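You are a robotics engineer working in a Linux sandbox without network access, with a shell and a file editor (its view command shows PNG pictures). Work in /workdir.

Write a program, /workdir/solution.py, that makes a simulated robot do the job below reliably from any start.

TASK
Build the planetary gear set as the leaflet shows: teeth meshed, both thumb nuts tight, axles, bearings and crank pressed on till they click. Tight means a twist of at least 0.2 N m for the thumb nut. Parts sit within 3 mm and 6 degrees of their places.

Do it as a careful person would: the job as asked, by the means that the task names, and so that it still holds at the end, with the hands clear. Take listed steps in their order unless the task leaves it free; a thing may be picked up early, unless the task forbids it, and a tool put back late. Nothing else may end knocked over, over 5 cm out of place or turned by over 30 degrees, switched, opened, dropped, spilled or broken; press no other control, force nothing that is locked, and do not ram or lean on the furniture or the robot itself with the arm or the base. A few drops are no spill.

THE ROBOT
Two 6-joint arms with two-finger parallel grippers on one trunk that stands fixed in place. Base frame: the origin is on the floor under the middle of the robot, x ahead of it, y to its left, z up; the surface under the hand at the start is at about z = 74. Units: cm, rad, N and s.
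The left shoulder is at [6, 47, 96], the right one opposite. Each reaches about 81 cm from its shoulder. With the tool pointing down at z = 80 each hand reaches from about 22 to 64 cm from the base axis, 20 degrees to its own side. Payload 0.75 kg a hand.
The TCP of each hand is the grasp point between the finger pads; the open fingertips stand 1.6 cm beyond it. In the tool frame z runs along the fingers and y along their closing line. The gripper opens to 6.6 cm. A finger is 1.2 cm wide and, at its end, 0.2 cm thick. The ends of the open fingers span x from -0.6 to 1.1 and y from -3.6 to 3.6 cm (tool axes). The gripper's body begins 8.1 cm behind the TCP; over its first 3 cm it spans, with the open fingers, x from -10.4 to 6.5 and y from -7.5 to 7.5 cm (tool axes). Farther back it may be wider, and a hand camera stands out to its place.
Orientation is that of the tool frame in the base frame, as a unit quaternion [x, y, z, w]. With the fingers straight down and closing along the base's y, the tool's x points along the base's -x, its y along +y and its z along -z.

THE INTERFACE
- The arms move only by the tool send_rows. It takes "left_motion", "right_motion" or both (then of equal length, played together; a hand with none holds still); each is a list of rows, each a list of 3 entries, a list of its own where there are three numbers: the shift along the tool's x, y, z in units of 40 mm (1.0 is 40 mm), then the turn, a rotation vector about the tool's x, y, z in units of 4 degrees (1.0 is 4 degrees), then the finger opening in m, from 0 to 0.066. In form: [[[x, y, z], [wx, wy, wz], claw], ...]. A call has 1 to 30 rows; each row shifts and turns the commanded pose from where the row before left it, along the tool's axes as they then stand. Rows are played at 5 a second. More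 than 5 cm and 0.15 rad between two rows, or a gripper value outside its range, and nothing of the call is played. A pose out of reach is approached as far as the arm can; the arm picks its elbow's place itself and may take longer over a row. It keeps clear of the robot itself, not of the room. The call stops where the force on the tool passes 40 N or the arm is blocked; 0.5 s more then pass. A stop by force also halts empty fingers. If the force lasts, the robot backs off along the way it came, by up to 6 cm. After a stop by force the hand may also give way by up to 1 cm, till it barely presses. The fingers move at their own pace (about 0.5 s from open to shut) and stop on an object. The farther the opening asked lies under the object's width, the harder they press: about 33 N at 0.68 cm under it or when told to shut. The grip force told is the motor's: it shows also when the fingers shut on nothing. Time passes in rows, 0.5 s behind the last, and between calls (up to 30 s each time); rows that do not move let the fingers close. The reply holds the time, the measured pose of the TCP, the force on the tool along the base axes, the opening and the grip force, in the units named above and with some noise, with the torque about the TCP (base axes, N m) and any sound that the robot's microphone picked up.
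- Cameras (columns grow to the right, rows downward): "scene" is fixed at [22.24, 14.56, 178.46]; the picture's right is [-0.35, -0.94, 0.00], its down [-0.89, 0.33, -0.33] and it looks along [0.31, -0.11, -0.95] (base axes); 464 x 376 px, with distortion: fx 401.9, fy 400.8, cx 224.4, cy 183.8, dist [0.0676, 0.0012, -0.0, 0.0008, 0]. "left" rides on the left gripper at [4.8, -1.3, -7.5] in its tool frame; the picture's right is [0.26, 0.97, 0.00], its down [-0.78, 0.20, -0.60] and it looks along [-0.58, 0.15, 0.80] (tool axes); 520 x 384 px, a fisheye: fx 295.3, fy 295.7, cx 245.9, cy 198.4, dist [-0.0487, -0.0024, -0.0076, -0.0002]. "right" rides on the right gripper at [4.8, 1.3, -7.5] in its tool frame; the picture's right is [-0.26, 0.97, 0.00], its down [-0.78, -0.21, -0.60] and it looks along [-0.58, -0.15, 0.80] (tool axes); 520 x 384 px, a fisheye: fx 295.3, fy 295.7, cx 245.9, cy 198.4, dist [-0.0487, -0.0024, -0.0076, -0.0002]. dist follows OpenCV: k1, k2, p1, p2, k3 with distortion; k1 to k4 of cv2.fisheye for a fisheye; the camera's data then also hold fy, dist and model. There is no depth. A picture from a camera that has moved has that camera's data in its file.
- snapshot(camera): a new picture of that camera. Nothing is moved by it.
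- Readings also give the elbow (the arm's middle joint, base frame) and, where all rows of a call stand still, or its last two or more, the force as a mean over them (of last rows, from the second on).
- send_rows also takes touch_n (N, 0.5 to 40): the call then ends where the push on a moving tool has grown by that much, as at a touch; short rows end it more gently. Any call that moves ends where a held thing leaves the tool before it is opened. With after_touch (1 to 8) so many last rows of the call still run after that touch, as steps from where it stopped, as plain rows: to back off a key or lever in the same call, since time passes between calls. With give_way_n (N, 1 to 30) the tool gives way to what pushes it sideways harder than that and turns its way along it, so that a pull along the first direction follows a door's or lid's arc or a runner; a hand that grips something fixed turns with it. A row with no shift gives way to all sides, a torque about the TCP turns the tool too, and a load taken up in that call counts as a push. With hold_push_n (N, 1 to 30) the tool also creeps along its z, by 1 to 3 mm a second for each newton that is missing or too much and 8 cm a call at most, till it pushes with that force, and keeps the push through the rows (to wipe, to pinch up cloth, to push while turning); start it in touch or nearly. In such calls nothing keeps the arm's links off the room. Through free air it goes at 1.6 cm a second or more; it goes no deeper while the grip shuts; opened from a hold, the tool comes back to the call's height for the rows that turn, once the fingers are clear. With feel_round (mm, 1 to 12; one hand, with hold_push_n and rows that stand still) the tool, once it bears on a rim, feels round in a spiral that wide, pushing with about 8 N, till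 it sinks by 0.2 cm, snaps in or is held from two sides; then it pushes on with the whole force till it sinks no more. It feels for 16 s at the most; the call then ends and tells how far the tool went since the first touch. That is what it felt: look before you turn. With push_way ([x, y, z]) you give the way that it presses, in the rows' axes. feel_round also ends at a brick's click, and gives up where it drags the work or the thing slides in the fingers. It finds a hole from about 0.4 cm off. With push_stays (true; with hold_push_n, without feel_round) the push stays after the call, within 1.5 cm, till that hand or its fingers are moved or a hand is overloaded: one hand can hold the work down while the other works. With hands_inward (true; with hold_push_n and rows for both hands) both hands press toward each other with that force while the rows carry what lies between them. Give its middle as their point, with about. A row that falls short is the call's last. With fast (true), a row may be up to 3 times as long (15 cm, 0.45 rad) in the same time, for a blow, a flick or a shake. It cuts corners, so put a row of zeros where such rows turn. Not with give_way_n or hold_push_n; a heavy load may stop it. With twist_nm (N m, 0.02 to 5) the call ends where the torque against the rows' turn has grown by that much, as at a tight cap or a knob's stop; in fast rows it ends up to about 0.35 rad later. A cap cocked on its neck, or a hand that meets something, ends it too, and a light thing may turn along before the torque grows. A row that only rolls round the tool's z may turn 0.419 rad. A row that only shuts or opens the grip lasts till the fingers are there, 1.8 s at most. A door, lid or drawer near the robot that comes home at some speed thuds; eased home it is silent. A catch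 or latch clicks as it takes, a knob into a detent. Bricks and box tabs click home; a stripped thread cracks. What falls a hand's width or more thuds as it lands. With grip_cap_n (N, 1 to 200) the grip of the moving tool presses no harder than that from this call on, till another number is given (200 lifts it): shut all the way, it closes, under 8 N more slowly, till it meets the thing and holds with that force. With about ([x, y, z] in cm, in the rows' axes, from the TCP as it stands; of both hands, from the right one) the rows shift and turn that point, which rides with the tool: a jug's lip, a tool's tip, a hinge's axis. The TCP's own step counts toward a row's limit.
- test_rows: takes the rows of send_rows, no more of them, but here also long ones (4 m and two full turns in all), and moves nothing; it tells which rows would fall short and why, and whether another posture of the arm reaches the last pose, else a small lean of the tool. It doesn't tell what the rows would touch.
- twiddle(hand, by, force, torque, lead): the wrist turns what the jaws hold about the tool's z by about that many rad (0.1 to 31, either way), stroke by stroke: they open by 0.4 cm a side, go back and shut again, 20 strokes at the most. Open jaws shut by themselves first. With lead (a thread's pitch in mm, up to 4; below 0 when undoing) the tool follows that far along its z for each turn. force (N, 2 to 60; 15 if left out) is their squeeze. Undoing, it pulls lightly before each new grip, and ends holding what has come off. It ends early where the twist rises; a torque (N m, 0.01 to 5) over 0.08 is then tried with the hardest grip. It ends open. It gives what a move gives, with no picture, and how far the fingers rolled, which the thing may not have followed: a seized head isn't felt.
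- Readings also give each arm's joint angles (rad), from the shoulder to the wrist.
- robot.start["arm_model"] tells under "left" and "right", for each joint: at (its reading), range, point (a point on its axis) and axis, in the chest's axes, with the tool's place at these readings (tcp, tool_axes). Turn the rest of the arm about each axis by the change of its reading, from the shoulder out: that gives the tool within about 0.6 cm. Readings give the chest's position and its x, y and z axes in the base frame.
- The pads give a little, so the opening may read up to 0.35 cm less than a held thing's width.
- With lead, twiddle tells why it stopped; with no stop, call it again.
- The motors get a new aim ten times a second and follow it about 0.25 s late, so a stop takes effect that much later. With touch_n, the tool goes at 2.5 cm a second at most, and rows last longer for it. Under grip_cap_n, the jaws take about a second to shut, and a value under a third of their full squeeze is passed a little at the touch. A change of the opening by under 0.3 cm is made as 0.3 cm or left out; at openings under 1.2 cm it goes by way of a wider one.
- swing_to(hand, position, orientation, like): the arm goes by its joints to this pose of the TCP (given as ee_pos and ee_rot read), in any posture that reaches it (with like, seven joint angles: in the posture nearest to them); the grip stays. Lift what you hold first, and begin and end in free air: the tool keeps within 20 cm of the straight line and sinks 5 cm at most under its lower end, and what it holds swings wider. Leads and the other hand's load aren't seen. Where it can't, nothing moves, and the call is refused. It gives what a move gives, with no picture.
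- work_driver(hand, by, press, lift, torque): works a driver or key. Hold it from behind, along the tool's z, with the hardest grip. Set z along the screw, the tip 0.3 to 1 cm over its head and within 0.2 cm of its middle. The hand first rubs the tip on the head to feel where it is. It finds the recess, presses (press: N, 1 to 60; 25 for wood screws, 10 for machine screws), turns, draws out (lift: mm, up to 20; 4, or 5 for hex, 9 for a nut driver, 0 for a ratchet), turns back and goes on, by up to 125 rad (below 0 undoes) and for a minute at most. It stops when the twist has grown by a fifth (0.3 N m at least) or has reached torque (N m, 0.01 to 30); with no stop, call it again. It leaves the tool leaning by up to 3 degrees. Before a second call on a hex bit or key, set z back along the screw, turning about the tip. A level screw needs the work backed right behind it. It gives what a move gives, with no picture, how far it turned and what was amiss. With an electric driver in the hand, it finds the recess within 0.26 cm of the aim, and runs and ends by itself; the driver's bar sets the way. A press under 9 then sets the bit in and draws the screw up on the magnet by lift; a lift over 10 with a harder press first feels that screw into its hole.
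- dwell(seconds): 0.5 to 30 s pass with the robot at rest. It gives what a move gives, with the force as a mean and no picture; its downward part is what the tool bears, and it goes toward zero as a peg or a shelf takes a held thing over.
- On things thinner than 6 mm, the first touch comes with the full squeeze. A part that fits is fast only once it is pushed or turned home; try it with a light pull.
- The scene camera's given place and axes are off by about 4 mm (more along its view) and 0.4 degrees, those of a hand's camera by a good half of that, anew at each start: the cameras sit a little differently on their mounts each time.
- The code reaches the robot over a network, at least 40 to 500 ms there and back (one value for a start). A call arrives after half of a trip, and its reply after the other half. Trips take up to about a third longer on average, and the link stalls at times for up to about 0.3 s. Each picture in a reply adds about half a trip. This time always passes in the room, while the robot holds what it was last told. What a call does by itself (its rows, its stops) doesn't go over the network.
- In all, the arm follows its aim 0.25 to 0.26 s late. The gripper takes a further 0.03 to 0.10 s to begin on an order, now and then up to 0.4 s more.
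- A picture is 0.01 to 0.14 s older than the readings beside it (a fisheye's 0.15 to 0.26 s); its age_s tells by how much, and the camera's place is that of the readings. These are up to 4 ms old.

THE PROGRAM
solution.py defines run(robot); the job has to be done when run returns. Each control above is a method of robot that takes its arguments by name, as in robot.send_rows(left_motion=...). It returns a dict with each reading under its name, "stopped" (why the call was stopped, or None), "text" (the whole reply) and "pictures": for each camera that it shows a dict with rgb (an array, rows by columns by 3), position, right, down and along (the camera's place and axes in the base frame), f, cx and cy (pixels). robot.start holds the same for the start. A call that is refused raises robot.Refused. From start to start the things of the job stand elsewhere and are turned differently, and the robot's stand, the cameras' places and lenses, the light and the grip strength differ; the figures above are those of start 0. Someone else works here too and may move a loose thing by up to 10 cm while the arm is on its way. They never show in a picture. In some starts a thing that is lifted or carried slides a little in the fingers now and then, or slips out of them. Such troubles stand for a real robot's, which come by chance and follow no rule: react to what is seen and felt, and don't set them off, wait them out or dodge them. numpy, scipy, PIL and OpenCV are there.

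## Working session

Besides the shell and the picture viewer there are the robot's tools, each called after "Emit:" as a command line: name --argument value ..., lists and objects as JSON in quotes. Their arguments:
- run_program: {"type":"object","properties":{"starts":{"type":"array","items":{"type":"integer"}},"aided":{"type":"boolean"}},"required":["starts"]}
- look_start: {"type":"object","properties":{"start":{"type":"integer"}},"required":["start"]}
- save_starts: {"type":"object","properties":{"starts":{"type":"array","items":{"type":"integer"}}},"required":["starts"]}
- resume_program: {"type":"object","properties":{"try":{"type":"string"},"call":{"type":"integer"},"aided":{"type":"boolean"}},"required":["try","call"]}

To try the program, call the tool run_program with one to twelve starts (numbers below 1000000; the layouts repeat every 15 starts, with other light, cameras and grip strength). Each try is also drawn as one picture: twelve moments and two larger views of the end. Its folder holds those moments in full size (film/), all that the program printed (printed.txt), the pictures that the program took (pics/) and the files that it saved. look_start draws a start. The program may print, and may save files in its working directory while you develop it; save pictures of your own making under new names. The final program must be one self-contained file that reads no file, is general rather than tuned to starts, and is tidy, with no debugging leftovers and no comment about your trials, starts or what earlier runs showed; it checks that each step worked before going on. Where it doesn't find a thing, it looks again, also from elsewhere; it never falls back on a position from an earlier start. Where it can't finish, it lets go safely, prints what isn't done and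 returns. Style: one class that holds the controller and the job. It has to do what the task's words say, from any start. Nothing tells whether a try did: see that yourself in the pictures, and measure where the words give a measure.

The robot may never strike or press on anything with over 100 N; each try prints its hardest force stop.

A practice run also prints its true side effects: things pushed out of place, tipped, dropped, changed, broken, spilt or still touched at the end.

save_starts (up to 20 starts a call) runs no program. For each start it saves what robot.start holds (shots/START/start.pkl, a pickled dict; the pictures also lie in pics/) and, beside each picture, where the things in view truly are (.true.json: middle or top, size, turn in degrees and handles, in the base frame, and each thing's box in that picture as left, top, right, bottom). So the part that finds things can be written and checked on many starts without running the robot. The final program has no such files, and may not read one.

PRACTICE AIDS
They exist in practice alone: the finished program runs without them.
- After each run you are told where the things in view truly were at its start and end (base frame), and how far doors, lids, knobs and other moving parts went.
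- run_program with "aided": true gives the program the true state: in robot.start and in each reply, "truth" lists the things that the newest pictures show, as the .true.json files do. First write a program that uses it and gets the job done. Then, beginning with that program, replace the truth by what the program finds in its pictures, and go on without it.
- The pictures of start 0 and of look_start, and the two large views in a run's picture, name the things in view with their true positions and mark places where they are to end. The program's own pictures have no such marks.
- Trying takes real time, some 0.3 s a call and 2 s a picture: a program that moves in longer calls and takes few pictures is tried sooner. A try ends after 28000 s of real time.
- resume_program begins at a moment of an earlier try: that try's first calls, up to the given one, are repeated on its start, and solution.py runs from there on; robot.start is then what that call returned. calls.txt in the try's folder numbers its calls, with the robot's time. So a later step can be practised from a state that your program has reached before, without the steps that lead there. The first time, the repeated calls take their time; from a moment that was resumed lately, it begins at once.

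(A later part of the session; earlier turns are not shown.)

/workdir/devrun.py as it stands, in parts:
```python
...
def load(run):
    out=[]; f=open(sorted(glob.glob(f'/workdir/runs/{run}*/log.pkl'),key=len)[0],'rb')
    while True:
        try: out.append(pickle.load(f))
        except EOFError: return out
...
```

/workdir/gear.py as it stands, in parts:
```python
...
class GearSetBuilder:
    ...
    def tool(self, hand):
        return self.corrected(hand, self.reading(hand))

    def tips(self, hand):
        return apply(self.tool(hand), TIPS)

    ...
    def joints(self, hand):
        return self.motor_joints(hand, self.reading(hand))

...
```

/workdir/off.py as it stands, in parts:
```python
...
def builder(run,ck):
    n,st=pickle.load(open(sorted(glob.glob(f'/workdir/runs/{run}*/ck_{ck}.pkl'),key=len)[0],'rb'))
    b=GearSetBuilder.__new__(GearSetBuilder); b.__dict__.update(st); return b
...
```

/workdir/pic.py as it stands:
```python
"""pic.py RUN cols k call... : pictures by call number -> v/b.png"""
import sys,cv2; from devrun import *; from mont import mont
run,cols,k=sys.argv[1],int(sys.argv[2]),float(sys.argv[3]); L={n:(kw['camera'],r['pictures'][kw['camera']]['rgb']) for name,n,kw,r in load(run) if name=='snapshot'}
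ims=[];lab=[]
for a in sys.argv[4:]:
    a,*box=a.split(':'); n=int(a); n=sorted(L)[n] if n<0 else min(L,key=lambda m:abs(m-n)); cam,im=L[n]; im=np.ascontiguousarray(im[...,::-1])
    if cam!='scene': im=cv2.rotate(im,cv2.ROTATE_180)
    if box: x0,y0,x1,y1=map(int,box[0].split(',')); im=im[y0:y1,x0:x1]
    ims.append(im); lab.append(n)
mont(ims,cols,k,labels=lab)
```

View /workdir/v/b.png

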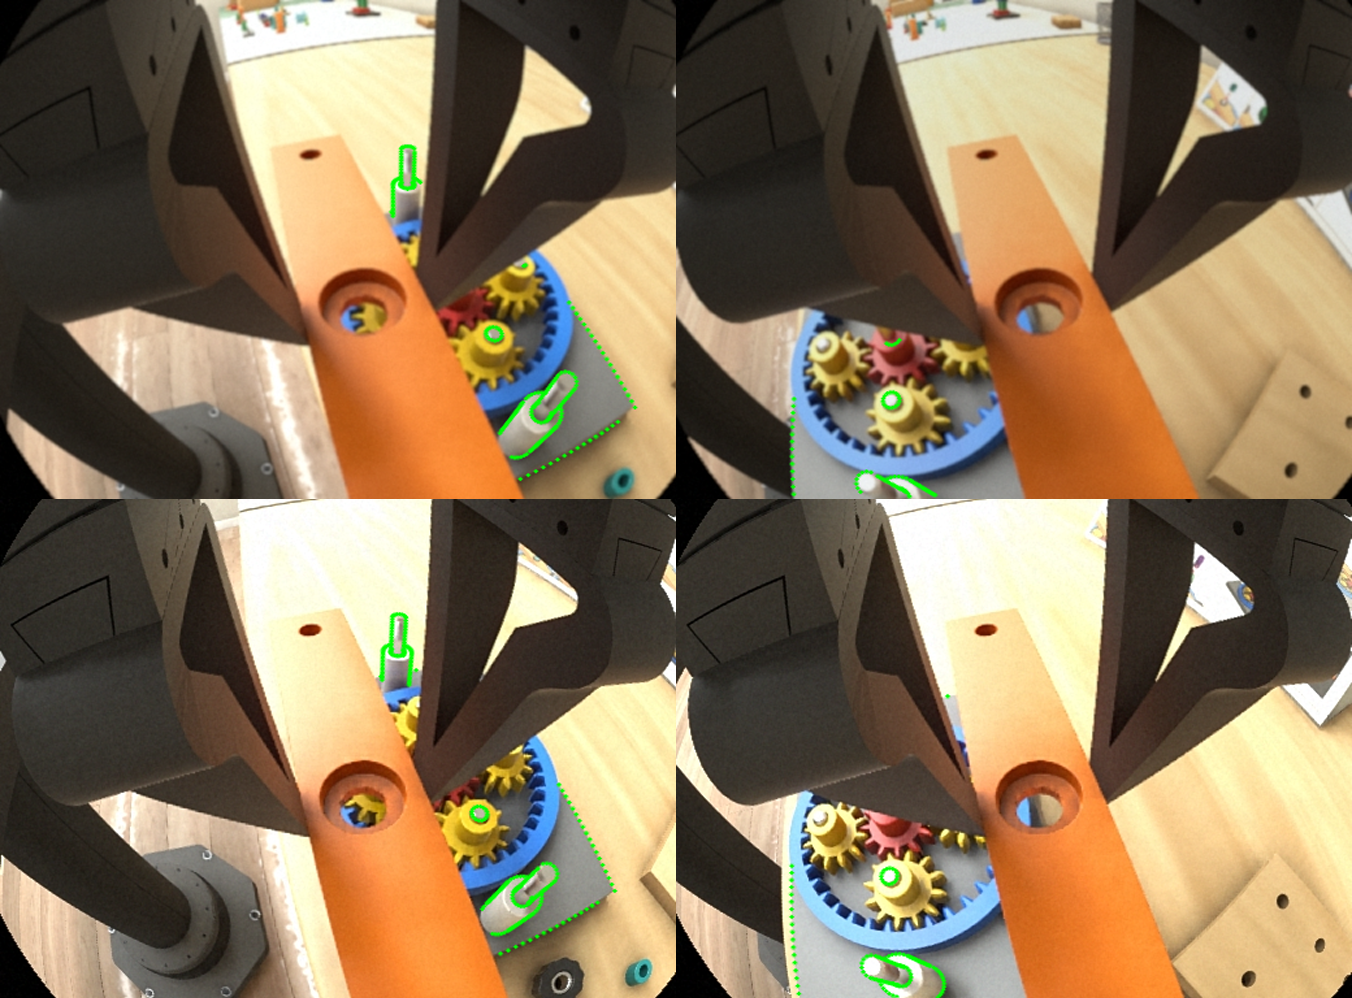

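```bash
cd /workdir && awk '/===== 18/,0' runs/042_start48/say.txt | cut -c1-130 | sed 's/stops so far.*//' | grep -v "spot plate"; awk '/===== 19/,0' runs/042_start78/say.txt | cut -c1-130 | sed 's/stops so far.*//' | grep -v "spot plate" | awk '!/rub/ || NR%4==0'
```

```text
===== 18 crank 1292 2294
    fetch crank 7.98 
    spot crank 0.96 73 [-0.3 -4.9 -0.7] [ 0. -0.  0.] 
    spot crank 0.83 63 [ 0.4 -0.  -1.4] [-0.2 -0.  -0. ] 
    gripped crank [ 0.8 -0.9 -0.2] 5.28 0.0 
    held crank 0.6 37 [-0.4 -0.   0.4] [ 2.2 -0.8  0. ] 0.59 37 [-0.7 -0.2  0.9] [ 2.5 -1.  -0. ] 0.69 44 [-0.9 -0.2  1.1] [ 2.4 -
    rub [-0.9  0.8  1.1] [-0.3  0.5 -0.1] [-4.7 -2.8 -0.3] 
    rub [1.4 0.3 0. ] [ 0.1 -0.  -0.1] [-2.7 -1.4  0.4] 
    rub [-0.9 -0.3 -1.8] [-0.2  0.8 -0. ] [-1.4 -1.3  1.9] 
    rub [ 0.3 -0.  -4.5] [-0.2  0.6  0.3] [-2.3 -2.4 -0.4] 
    entered crank True 
    slide [-0.6  0.1  0.6] [1.9 1.  2.9] 
    press 8 81.47 [0.9 0.8 9.9] False 
    press 14 81.38 [ 1.   2.  15.3] False 
    press 20 81.33 [ 2.   0.8 20.3] False 
    press 8 83.12 [0.6 1.4 6.4] False 
    press 14 83.1 [ 0.7  0.5 13.6] False 
    press 20 83.09 [ 1.   1.  19.2] False 
    press 26 82.97 [ 1.7  1.2 22.2] True heard: snap
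    pressed [-0.   0.7 -0.3] 0.0 
    spot crank 0.7 53 [-0.3  0.8 -1.8] [-0.1 -0.1 -0. ] 
    OFF crank [-0.7 -0.5 -1.8] 
CHECKPOINT 18 1341
===== 19 knob 1341 2395
    peg -33.5 0.43209195 
    peg 3.5 0.2769856 
    fetch knob 7.12 
    spot knob 0.97 83 [ 1.2 -4.2 -0.3] [ 0. -0.  0.] 
    spot knob 1.0 83 [ 0.5  0.2 -0.8] [-0.1 -0.1 -0. ] 
    gripped knob [1.7 0.6 0.3] 1.44 12.0 
    held knob 0.98 50 [ 0.3 -0.1 -0.5] [-0.5  0.   0. ] 0.96 47 [ 0.1 -0.2  0.2] [-0.6  0.9  0. ] 1.0 47 [-0.1 -0.2  0.7] [-0.7  1
    rub [-0.8  0.9  9.1] [ 1.2 -1.9  0.2] [ 1.2 -0.1  0.8] 
    rub [-0.4  0.6  3.5] [ 1.3 -1.6  0.2] [ 0.3 -1.2  0.9] 
    rub [-1.  -0.2  1.2] [ 0.9 -1.5 -0.1] [-0.5 -0.4  0.5] 
    rub [1.4 0.  0.1] [ 1.5 -1.7  0.1] [0.4 0.5 1.3] 
    rub [-1.   0.1 -0.8] [ 1.1 -1.1 -0.2] [-0.2 -0.9  3.4] 
    rub [-0.3 -0.4 -4.1] [ 1.1 -1.2 -0.2] [-3.  -0.7 -0.2] 
    entered knob True 
    slide [0.4 0.3 1.7] [1.  0.7 1.8] 
    slide [0.1 0.5 0.7] [0.7 0.2 5.9] 
    press 8 83.1 [ 1.4  0.7 10.3] False 
    STOPPED stopped in row 5 (right hand): the held thing left the tool; the commanded pose is now the measured one stopped in row
    MISHAP the knob slipped out of the fingers stopped in row 5 (right hand): the held thing left the tool; the commanded pose is 
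    sought knob [ 44.9 -22.   75. ] 0.87 
    checked knob 0.82 [ 46.2 -21.1  83.3] [-0.  0. 10.] 
    fetch knob 7.98 
    spot knob 0.88 64 [ 0.2  0.2 -0.2] [-0.1 -0.  -0. ] 
    spot knob 0.87 68 [ 0.3  0.1 -2.2] [ 0.2 -0.2  0. ] 
    gripped knob [ 1.   1.5 -0.8] 1.44 0.0 
    held knob 0.96 43 [-0.4  0.3  0.2] [-2.2  1.   0. ] 0.98 46 [-0.8  0.2  1.2] [-2.3  1.3  0. ] 0.96 44 [-1.1  0.1  2.1] [-2.2  
    rub [-2.5 -0.6  2.5] [-0.4  0.5  0.2] [-1.5 -0.9  0. ] 
    rub [0.6 0.7 1.3] [-0.1 -0.2 -0.2] [-0.2  0.5  1.2] 
    rub [-0.9 -0.5  0.2] [-0.4  0.2 -0.2] [-0.6 -0.9  0.7] 
    rub [ 1.1 -0.1 -1.6] [-0.2 -0.1  0.1] [0.1 0.  1. ] 
    rub [-0.9 -0.1 -2.9] [-0.4  0.3  0.3] [ 0.3 -0.7  1. ] 
    rub [ 0.1 -0.  -6.4] [-0.4  0.3 -0.2] [-2.3 -2.3  0.4] 
    entered knob True 
    slide [-1.2 -1.6 -0.3] [-0.4 -0.3  0. ] 
    press 8 82.89 [ 0.9  0.1 10. ] False 
    press 14 82.88 [ 2.4  1.7 15. ] False 
    press 20 82.88 [ 0.1  1.3 17.3] False 
    press 8 85.88 [1.  0.2 5.5] False 
    press 14 85.85 [-0.2  1.7 11.6] False 
    press 20 85.83 [ 2.1  0.8 17.9] False 
    press 26 85.82 [ 0.7 -0.2 22.9] False 
    press 32 85.81 [ 0.5 -0.1 27.1] False 
    press 38 85.8 [ 0.4 -0.4 33.9] False 
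    pressed [ 2.9 -1.5  0.7] 0.0 
    press 8 85.88 [1.9 1.1 7.9] False 
    press 14 85.84 [ 3.   2.2 14.7] False 
    press 20 85.82 [ 2.2  0.8 18.1] False 
    press 26 85.82 [ 2.8  0.  22.4] False 
    press 32 85.81 [ 1.9  0.9 26.2] False 
    press 38 85.78 [ 2.4  1.6 30.1] False 
    press 44 85.77 [ 1.4  0.6 35.1] False 
    press 50 85.76 [ 2.2  0.5 39. ] False 
    STOPPED stopped in row 2 (right hand): the force on the tool passed its limit at 41 N (the readings are from after the stop); 
    press 56 85.9 [ 0.3 -0.6  0.8] False heard: pop | 
    pressed [ 0.9 -2.9  0.8] 0.0 
    MISHAP the knob hasn't clicked 
    sought knob [ 45.7 -21.8  75. ] 0.86 
    checked knob 0.85 [ 45.4 -22.1  83.1] [-0.1 -0.  10. ] 
    fetch knob 7.98 
    spot knob 0.9 64 [ 0.2  0.2 -0.6] [-0.2 -0.1 -0. ] 
    spot knob 0.82 64 [ 0.5  0.4 -0.5] [ 0.2  0.2 -0. ] 
    gripped knob [ 0.   0.6 -0.2] 1.44 0.0 
    held knob 0.98 44 [ 0. -0.  1.] [-1.3 -0.5 -0. ] 0.95 42 [-0.3 -0.1  2. ] [-1.3 -0.1 -0. ] 0.93 40 [-0.7 -0.2  3. ] [-1.6  0.3
    rub [3.  0.7 5.3] [ 1.6 -0.1  0.1] [-3.2 -2.   0.3] 
    rub [0.5 0.6 4.7] [ 1.1  0.6 -0.1] [-3.5 -2.1  0.1] 
    rub [ 0.1 -0.   2.7] [ 0.9  0.8 -0.1] [-1.4 -0.7 -0.2] 
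    rub [ 0.3 -0.3 -2.7] [0.8 1.2 0. ] [-4.1 -2.5  0.5] 
    rub [ 0.6  0.  -3.8] [ 0.6  1.2 -0.1] [-1.5 -0.4 -0.2] 
    entered knob True 
    slide [ 0.1  0.9 -1. ] [-2.2 -2.7  2.3] 
    press 8 82.91 [-1.6 -0.7 10. ] False 
    press 14 82.89 [-3.1 -2.8 16.9] False 
    press 20 82.88 [-1.8 -0.9 24. ] True heard: snap | 
    spot knob 0.88 74 [-0.3  1.5  2.4] [-0.2 -0.3  0. ] 
    OFF knob [-1.3 -0.7  2.4] 
CHECKPOINT 19 1510
DONE
===== 19 knob 1274 2211
    peg -37.0 0.5941829 
    peg 1.5 0.22607115 
    fetch knob 7.07 
    spot knob 0.98 84 [-0.  -4.9 -0.2] [-0.1  0.   0. ] 
    spot knob 0.99 82 [ 0.3  0.4 -0.4] [ 0. -0.  0.] 
    gripped knob [ 0.3 -0.1  0.4] 1.43 12.0 
    held knob 0.96 48 [ 0.1 -0.   0.3] [-0.3 -0.2  0. ] 0.98 50 [-0.  -0.1  0.9] [-0.4  0.3  0. ] 0.98 50 [-0.2 -0.2  1.5] [-0.4  
    rub [ 1.7 -0.8  2.1] [ 3.3 -4.6 -0.3] [ 0.6 -0.2  1.2] 
    rub [ 1.1 -0.5  2. ] [ 3.1 -4.5 -0. ] [1.8 0.  5.5] 
    rub [0.8 0.1 2. ] [ 2.8 -4.5  0.3] [-0.3 -2.6  6.5] 
    rub [ 0.2 -0.2  1.8] [ 2.8 -4.3  0.3] [ 0.1 -1.6  8.4] 
    rub [-1.1  0.1  1.9] [ 2.5 -4.1  0. ] [ 2.4 -1.9  8.2] 
    entered knob False 
    held knob 0.94 48 [-0. -0.  0.] [-0.1  0.2  0. ] 0.98 50 [-0.3 -0.1  0.7] [-0.1  0.6  0. ] 0.96 50 [-0.5 -0.2  1.2] [-0.2  0.9
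    rub [ 1.9 -0.3  0.2] [-0.3 -0.  -0.3] [-3.2 -2.2  1.9] 
    rub [ 0.5 -0.6  0.3] [-0.9  0.4 -0.5] [ 0.  -0.2  4.9] 
    rub [-0.8 -0.5  0.3] [-1.4  0.9  0.3] [ 0.5 -1.1  4.2] 
    rub [ 0.6 -0.6  0.1] [-0.9  0.6 -0.5] [-1.1 -2.3  6.8] 
    rub [-1.   0.5  0.2] [-1.4  0.9 -0.4] [ 0.3 -1.5  6.1] 
    entered knob False 
    held knob 0.98 49 [-0.1  0.   0.2] [-0.1  0.1  0. ] 0.98 49 [-0.3 -0.   0.8] [-0.2  0.5  0. ] 0.96 50 [-0.5 -0.1  1.3] [-0.3  
    rub [-1.9 -0.3  5.3] [-0.5  1.  -0. ] [-1.1 -0.3  0.8] 
    rub [-1.  -0.6  0.6] [-0.6  1.1 -0.4] [-0.3 -0.8  4.9] 
    rub [-0.2 -0.5  0.2] [-0.6  0.8  0.2] [1.1 1.5 4.9] 
    rub [-2.  -0.1  0.3] [-0.8  1.2 -0.4] [-0.2 -0.6  4.7] 
    rub [ 0.7 -0.1  0.3] [-0.4  0.7 -0. ] [2.2 0.4 5.6] 
    rub [-0.9  0.1  0. ] [-0.6  1.1 -0.1] [-0.8 -2.5  6.4] 
    entered knob False 
    MISHAP the knob doesn't go onto its seat 
    fetch knob 7.99 
    spot knob 0.99 71 [-1.  -0.  -0.2] [-0.  -0.2  0. ] 
    spot knob 1.0 68 [-0.   0.1 -1.1] [-0.  -0.2 -0. ] 
    gripped knob [-0.5  0.8 -0.7] 1.43 0.0 
    held knob 0.88 35 [-0.2 -0.5  0.5] [ 0.2 -0.7  0. ] 0.84 36 [-0.5 -0.6  1.3] [-0.  -0.7  0. ] 0.86 38 [-1.  -0.6  2.6] [-0.3 -
    rub [2.5 0.2 9.7] [ 0.  -2.3  0.3] [-1.8 -1.2  0.9] 
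    rub [ 0.7 -0.9 -0.3] [-0.7 -1.  -0.2] [-5.4 -4.1  4.1] 
    rub [-1.3  0.5 -1.3] [-1.3 -0.7 -0.2] [-0.2 -1.2  2.2] 
    entered knob True 
    slide [0.4 0.4 1.9] [-1.1 -0.3  1. ] 
    slide [ 0.5 -0.1  0.9] [-0.9 -1.   2.1] 
    press 8 83.06 [ 0.4 -0.5  9.1] False 
    press 14 83.04 [ 0.1 -0.3 15.7] False 
    press 20 83.02 [ 0.2  0.  17.2] False 
    press 8 85.98 [-0.3 -0.1  5. ] False 
    press 14 85.97 [ 0.4  0.6 11.8] False 
    press 20 85.94 [-1.3 -1.4 15.7] False 
    press 26 85.89 [-1.  -2.3 20.4] False 
    press 32 85.88 [-2.4 -2.2 24.3] False 
    press 38 85.87 [ 2.2  1.4 29.9] False 
    press 44 85.85 [ 1.6  0.8 35.1] False 
    pressed [ 2.8 -2.2  3. ] 0.0 
    press 8 86.0 [1.4 1.1 6.8] False 
    press 14 85.97 [ 0.8  0.2 11.3] False 
    press 20 85.92 [ 0.8  0.2 16.7] False 
    press 26 85.88 [ 1.9  2.4 21. ] False 
    press 32 85.86 [ 1.   0.6 25.3] False 
    press 38 85.85 [ 0.6  1.3 29.1] False 
    press 44 85.83 [ 1.2  0.9 33.8] False 
    press 50 85.78 [ 1.6  1.4 36.9] True heard: snap
    pressed [-0.3 -4.   0.3] 0.0 
    spot knob 0.81 67 [-0.3  0.5 -2.3] [ 0.  -0.1  0. ] 
    OFF knob [-0.5 -0.3 -2.3] 
CHECKPOINT 19 1461
DONE
```

```bash
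cd /workdir && grep -c . runs/042_start48/calls.txt; awk '$1>1341 && $4=="snapshot" {printf "%s ", $1}' runs/042_start48/calls.txt; echo; python3 - <<'E'
from devrun import *
for name,n,kw,r in load('042_start48'):
    if n>1290 and isinstance(r,dict) and r.get('heard'): print(n,r['heard'],r['right_ee_pos'],r['right_force'])
E
python3 pic.py 042_start48 4 1.3 1353:130,60,390,320 1371:130,60,390,320 1398:130,60,390,320 1412:130,60,390,320 1424:130,60,390,320 1443:130,60,390,320 1470:130,60,390,320 1474:130,60,390,320 1478:130,60,390,320 1485:130,60,390,320 1495:130,60,390,320 1510:130,60,390,320
```

```text
1511
1346 1351 1357 1360 1371 1386 1389 1392 1395 1398 1401 1404 1407 1414 1431 1445 1465 1468 1471 1474 1477 1480 1483 1486 1494 1510 
1335 snap [45.15, -19.81, 84.69] [1.7, 1.2, 22.2]
1459 pop [46.19, -21.67, 87.62] [0.3, -0.6, 0.8]
1503 snap [46.38, -21.32, 86.4] [-1.8, -0.9, 24.0]
```

View /workdir/v/b.png

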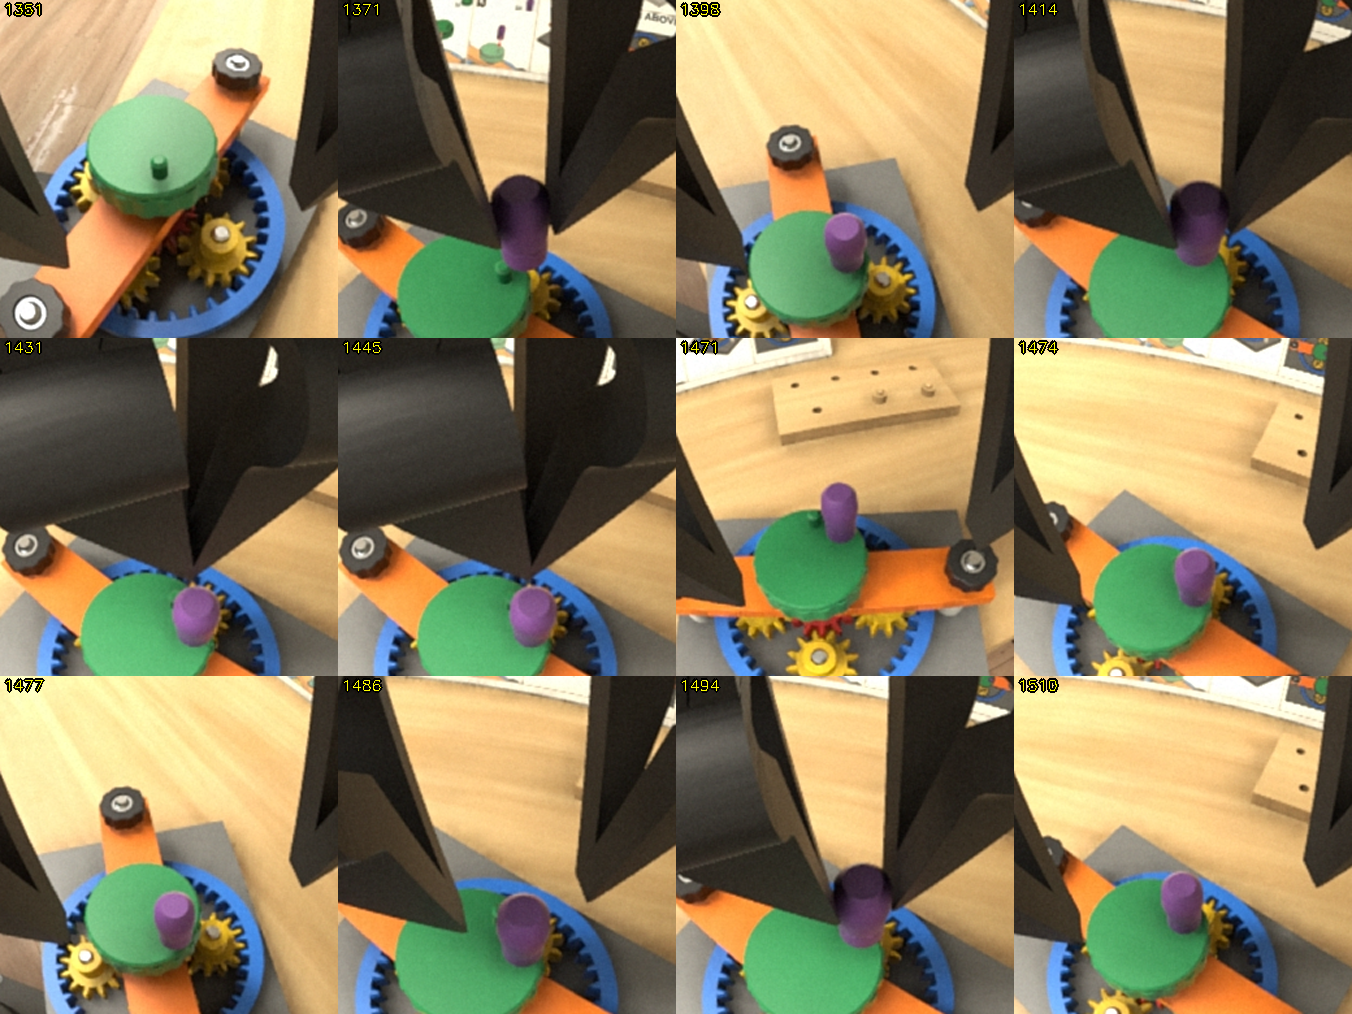

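```bash
cd /workdir && cat > t11.py <<'E'
import glob,pickle,collections
for d in sorted(glob.glob('runs/04[12]_start*')):
    f=open(d+'/log.pkl','rb'); c=collections.Counter()
    while True:
        try: name,n,kw,r=pickle.load(f)
        except EOFError: break
        if isinstance(r,dict) and r.get('heard'): c[repr(r['heard'])]+=1
    print(d,dict(c))
E
python3 t11.py; python3 - <<'E'
from off import *
b=builder('042_start78','18')
for name,n,kw,r in load('042_start78'):
    if 1296<n<1318 and name=='send_rows':
        b.reply=r; t=b.tool('right'); print(n,len(kw['right_motion']),b.tips('right'),np.degrees(t[:2,2]),np.round(b.joints('right'),2),r['right_force'])
E
```

```text
runs/041_start1 {"'snap'": 1}
runs/041_start11 {"'snap'": 8}
runs/041_start12 {"'snap'": 6}
runs/041_start14 {"'snap'": 8}
runs/041_start2 {"'snap'": 5}
runs/041_start20 {"'snap'": 8}
runs/041_start3 {"'snap'": 6, "'thud'": 1}
runs/041_start4 {"'snap'": 5}
runs/041_start6 {"'snap'": 8}
runs/041_start7 {"'snap'": 6}
runs/041_start8 {"'snap'": 8}
runs/042_start30 {"'snap'": 5}
runs/042_start31 {"'snap'": 8}
runs/042_start33 {"'snap'": 8}
runs/042_start37 {"'snap'": 8}
runs/042_start39 {"'snap'": 8}
runs/042_start40 {"'snap'": 8}
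runs/042_start42 {}
runs/042_start48 {"'snap'": 8, "'pop'": 1}
runs/042_start51 {"'snap'": 8}
runs/042_start57 {"'snap'": 8}
runs/042_start63 {"'snap'": 5, "'thud'": 1, "'thud, thud'": 1}
runs/042_start78 {"'snap'": 8}
1297 4 [ 65.21 -49.49  75.86] [11.56 -1.32] [-0.03  0.93  1.05 -0.03  0.95  0.12] [-4.8, 0.2, 0.9]
1298 4 [ 65.08 -49.52  75.66] [11.21 -1.31] [-0.03  0.94  1.05 -0.03  0.96  0.12] [0.5, 0.6, 0.0]
1299 1 [ 65.08 -49.53  75.65] [11.21 -1.42] [-0.03  0.94  1.05 -0.03  0.96  0.12] [1.1, 0.1, 1.8]
1300 7 [ 64.93 -49.67  77.64] [10.97 -1.54] [-0.03  0.9   1.05 -0.03  1.    0.12] [3.7, 0.2, -2.7]
1301 5 [ 64.71 -50.03  86.01] [ 9.91 -2.12] [-0.04  0.8   0.94 -0.04  1.22  0.12] [0.0, 0.3, -2.8]
1302 1 [ 64.72 -50.06  87.01] [ 9.91 -2.12] [-0.04  0.8   0.92 -0.04  1.25  0.12] [0.5, 0.7, -2.0]
1303 22 [ 45.13 -21.48  87.36] [10.06  7.46] [ 0.58  0.34  1.7   0.01  0.87 -0.07] [0.2, -0.5, -0.5]
1304 1 [ 45.13 -21.48  87.36] [10.06  7.46] [ 0.58  0.34  1.7   0.01  0.87 -0.07] [0.2, 0.6, -0.1]
1306 4 [ 46.25 -19.4   86.77] [13.7  10.65] [ 0.6   0.37  1.7   0.02  0.76 -0.06] [-1.1, -0.5, 1.7]
1307 4 [ 46.2  -19.41  85.98] [13.17 10.21] [ 0.6   0.38  1.7   0.02  0.76 -0.05] [-1.2, -1.0, 0.4]
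1308 4 [ 46.27 -19.49  85.73] [13.02 10.2 ] [ 0.6   0.39  1.7   0.02  0.75 -0.06] [-0.6, -0.1, 1.2]
1309 4 [ 46.43 -19.46  85.67] [13.38 10.25] [ 0.6   0.39  1.7   0.02  0.75 -0.05] [0.6, -0.2, 1.2]
1310 4 [ 46.28 -19.58  85.64] [12.88  9.94] [ 0.6   0.39  1.7   0.02  0.76 -0.06] [0.1, -1.2, 4.8]
1311 4 [ 46.33 -19.52  85.64] [13.   10.01] [ 0.6   0.39  1.7   0.02  0.76 -0.05] [-0.6, -0.3, 5.0]
1312 4 [ 46.29 -19.58  85.62] [12.97  9.76] [ 0.6   0.39  1.7   0.01  0.76 -0.05] [-0.3, -1.5, 7.5]
1313 4 [ 46.36 -19.46  85.66] [13.19 10.11] [ 0.6   0.39  1.7   0.02  0.75 -0.06] [1.8, 0.0, 5.5]
1314 4 [ 46.27 -19.59  85.65] [12.99  9.67] [ 0.6   0.39  1.7   0.01  0.76 -0.05] [1.0, -0.8, 7.1]
1315 4 [ 46.31 -19.47  85.66] [13.01  9.88] [ 0.6   0.39  1.7   0.01  0.76 -0.06] [0.3, -2.6, 5.7]
1316 4 [ 46.25 -19.55  85.65] [12.97  9.74] [ 0.6   0.39  1.7   0.01  0.76 -0.04] [-0.1, -2.9, 6.9]
1317 4 [ 46.31 -19.42  85.67] [13.23  9.94] [ 0.6   0.39  1.7   0.01  0.75 -0.06] [-0.3, -2.6, 6.5]
```

```bash
cd /workdir && awk '/===== 19/,0' runs/042_start78/say.txt | cut -c1-130 | head -16; python3 pic.py 042_start78 3 0.9 1279 1285 1305 1334 1362 1410
```

```text
===== 19 knob 1274 2211
    spot plate 0.73 196 [ 0.1  0.6 -1. ] [ 0.  -0.3  0.3] [0.2 0.1 0.3] 
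    peg -37.0 0.5941829 
    spot plate 0.57 153 [-1.2  0.   0.3] [ 0.4  0.1 -0.5] [0.2 0.2 0.4] 
    peg 1.5 0.22607115 
    fetch knob 7.07 
    spot knob 0.98 84 [-0.  -4.9 -0.2] [-0.1  0.   0. ] 
    spot knob 0.99 82 [ 0.3  0.4 -0.4] [ 0. -0.  0.] 
    gripped knob [ 0.3 -0.1  0.4] 1.43 12.0 
    spot plate 0.72 144 [ 1.4 -0.4 -1.7] [ 0.4 -0.1  0.4] [0.2 0.2 0.4] 
    held knob 0.96 48 [ 0.1 -0.   0.3] [-0.3 -0.2  0. ] 0.98 50 [-0.  -0.1  0.9] [-0.4  0.3  0. ] 0.98 50 [-0.2 -0.2  1.5] [-0.4  
    rub [ 0.8  0.7 13.1] [ 3.6 -5.   0.2] [-1.1 -0.5  1.7] 
    rub [0.1 0.9 5.2] [ 3.2 -4.4 -0.1] [-1.2 -1.   0.4] 
    rub [ 0.1 -0.2  2.7] [ 3.1 -4.3  0.2] [-0.6 -0.1  1.2] 
    rub [ 1.7 -0.8  2.1] [ 3.3 -4.6 -0.3] [ 0.6 -0.2  1.2] 
    rub [-0.3 -1.   1.7] [ 2.8 -4.2  0.3] [ 0.1 -1.2  4.8] 
```

View /workdir/v/b.png

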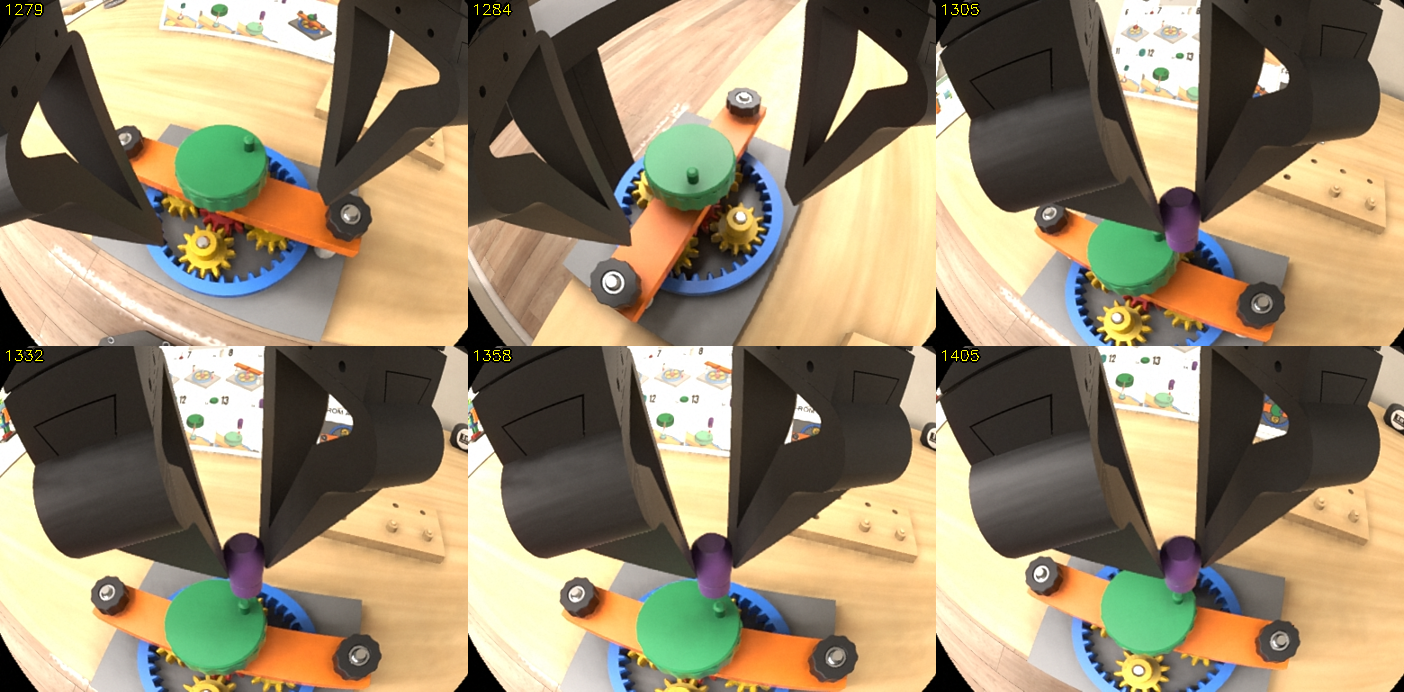

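```bash
cd /workdir && wc -l src/*.py && cat src/a_head.py
```

```text
   179 src/a_head.py
   282 src/b_shapes.py
   426 src/c_vision.py
   468 src/d_control.py
   247 src/e_hand.py
    86 src/f_site.py
   270 src/g_job.py
   148 src/h_top.py
  2106 total
"""Builds the planetary gear set of the leaflet with two soft arms and their cameras.

Lengths are in cm, poses are 4 x 4 matrices in the base frame unless a name says otherwise.
"""
from types import SimpleNamespace

import cv2
import numpy as np
from scipy.linalg import block_diag
from scipy.optimize import least_squares
from scipy.spatial.transform import Rotation

TABLE = 74.0
# The corners of the area in which parts are looked for.
BENCH = np.array([[33.0, -66.0], [75.0, 56.0]])
# Places on the table that together show a hand its half of that area, with y counted toward its own side.
OUTLOOKS = ((48, 20), (48, 42), (62, 32), (44, 4), (62, 12), (60, 52), (68, 38))
UP = np.array([0.0, 0.0, 1.0])
SHOULDER = {"left": np.array([6.0, 47.0, 96.0]), "right": np.array([6.0, -47.0, 96.0])}
MIRROR = {"left": -1, "right": 1}
JOINT_LOW = np.array([-3.05, -1.81, 0.04, -3.05, -1.83, -3.05])
JOINT_HIGH = np.array([3.05, 1.22, 3.10, 3.05, 2.19, 3.05])
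# Half the range of commands over which friction keeps each joint still (rad).
DEAD_BAND = np.array([2.3, 14.0, 7.5, 3.5, 4.0, 4.0]) * 1e-3
# The joints' stiffness (N m per rad), and those that make fine moves: waist, shoulder, wrist and roll.
STIFFNESS = np.array([370.0, 370.0, 370.0, 130.0, 130.0, 130.0])
FINE_JOINTS = [0, 1, 4, 5]
# The middle of the fingers' ends in the tool frame, and their widest opening.
TIPS = np.array([0.3, 0.0, 1.7])
OPEN = 6.6
EXACT = 1e-4
# The fingertips travel at this height, above all that stands on the table.
SAFE = 87.0
# How far from its shoulder a hand works well with its fingers straight down.
UPRIGHT_REACH = 56.8
# How much wider than a part the fingers open to take it, and to leave it.
TAKING, LEAVING = 1.8, 1.0
# A part that leans by more degrees than this has to be turned up.
TOPPLED = 50
# Raised where a step has to be begun anew; a RuntimeError ends the job.
Mishap = InterruptedError


# ---------------------------------------------------------------- geometry

def rot_z(angle):
    c, s = np.cos(angle), np.sin(angle)
    return np.array([[c, -s, 0.0], [s, c, 0.0], [0.0, 0.0, 1.0]])


def rot_y(angle):
    c, s = np.cos(angle), np.sin(angle)
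    return np.array([[c, 0.0, s], [0.0, 1.0, 0.0], [-s, 0.0, c]])


def turn(vector):
    return Rotation.from_rotvec(vector).as_matrix()


def turn_vector(matrix):
    return Rotation.from_matrix(matrix).as_rotvec()


def pose(place, axes=None):
    out = np.eye(4)
    out[:3, 3] = place
    if axes is not None:
        out[:3, :3] = axes
    return out


def upright(x, y, z=TABLE, yaw=0.0):
    return pose([x, y, z], rot_z(yaw))


def inverse(frame):
    return pose(-frame[:3, 3] @ frame[:3, :3], frame[:3, :3].T)


def apply(frame, points):
    return np.asarray(points) @ frame[:3, :3].T + frame[:3, 3]


def shifted(frame, by):
    return pose(frame[:3, 3] + by, frame[:3, :3])


def raised(frame, height):
    return shifted(frame, height * UP)


def difference(goal, frame):
    """The shift and the turn, along the base's axes, that take frame to goal."""
    return np.r_[goal[:3, 3] - frame[:3, 3], turn_vector(goal[:3, :3] @ frame[:3, :3].T)]


def moved(frame, step):
    return pose(frame[:3, 3] + step[:3], turn(step[3:]) @ frame[:3, :3])


def bridged(start, end):
    """The poses from one to another, in steps that a row may take."""
    step = difference(end, start)
    only_rolls = np.allclose(start[:3, 2:], end[:3, 2:], rtol=0, atol=1e-9)
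    count = int(max(np.linalg.norm(step[:3]) / 4.8, np.linalg.norm(step[3:]) / (0.41 if only_rolls else 0.145))) + 1
    return [moved(start, step * (k + 1) / count) for k in range(count)]


def yaw_of(frame):
    return np.arctan2(frame[1, 0] - frame[0, 1], frame[0, 0] + frame[1, 1])


def lean_of(frame):
    """The angle between a frame's z and the vertical, in degrees."""
    return np.degrees(np.arccos(np.clip(frame[2, 2], -1, 1)))


def levelled(frame):
    return upright(*frame[:3, 3], yaw_of(frame))


def wrap(angle, period=2 * np.pi):
    return (angle + period / 2) % period - period / 2


def heading(angle):
    return np.array([np.cos(angle), np.sin(angle), 0.0])


def apart(a, b):
    """The level distance of two places."""
    return np.linalg.norm(np.asarray(a)[..., :2] - np.asarray(b)[..., :2], axis=-1)


def hand_pose(tips, azimuth, tilt=0.0):
    """The tool with its fingertips at a place, facing the azimuth and pointing ahead by the tilt."""
    axes = rot_z(azimuth) @ rot_y(np.pi - tilt)
    return pose(np.asarray(tips) - axes @ TIPS, axes)


def bearing(hand, place):
    x, y = np.asarray(place)[:2] - SHOULDER[hand][:2]
    return np.arctan2(y, x)


def arm_pose(hand, joints):
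    m = MIRROR[hand]
    waist = rot_z(m * joints[0])
    forearm = waist @ rot_y(joints[1] + joints[2])
    wrist = SHOULDER[hand] + waist @ rot_y(joints[1]) @ [5.955, 0.0, 30.0] + 30.0 * forearm[:, 2]
    axes = forearm @ rot_z(m * joints[3]) @ rot_y(joints[4]) @ rot_z(m * joints[5])
    return pose(wrist + 19.98 * axes[:, 2], axes)


def arm_joints(hand, tool):
    """The joints that reach a pose with elbow up and wrist bent down, or None."""
    m = MIRROR[hand]
    wrist = tool[:3, 3] - 19.98 * tool[:3, 2] - SHOULDER[hand]
    upper, crook = np.hypot(5.955, 30.0), np.arctan2(5.955, 30.0)
    cosine = (wrist @ wrist - upper ** 2 - 30.0 ** 2) / (2 * upper * 30.0)
    if abs(cosine) > 1:
        return None
    elbow, waist = np.arccos(cosine), np.arctan2(wrist[1], wrist[0])
    pitch = (np.arctan2(np.hypot(wrist[0], wrist[1]), wrist[2])
             - np.arctan2(30.0 * np.sin(elbow), upper + 30.0 * cosine))
    rest = (rot_z(waist) @ rot_y(pitch + elbow)).T @ tool[:3, :3]
    return np.array([m * waist, pitch - crook, elbow + crook, m * np.arctan2(rest[1, 2], rest[0, 2]),
                     np.arccos(np.clip(rest[2, 2], -1, 1)), m * np.arctan2(rest[2, 1], -rest[2, 0])])


def strain_of(joints):
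    """Nothing for a posture well away from the joints' ends and from straight ones; endless for one too near."""
    if joints is None:
        return np.inf
    slack = min(joints[2] - 0.5, joints[4] - 0.2, 1.7 - abs(joints[3]),
                np.min(joints - JOINT_LOW) - 0.05, np.min(JOINT_HIGH - joints + [0, 0.15, 0, 0, 0, 0]) - 0.2)
    return np.inf if slack < 0 or joints[1] > JOINT_HIGH[1] - 0.06 else 6 * max(0.28 - slack, 0)
```

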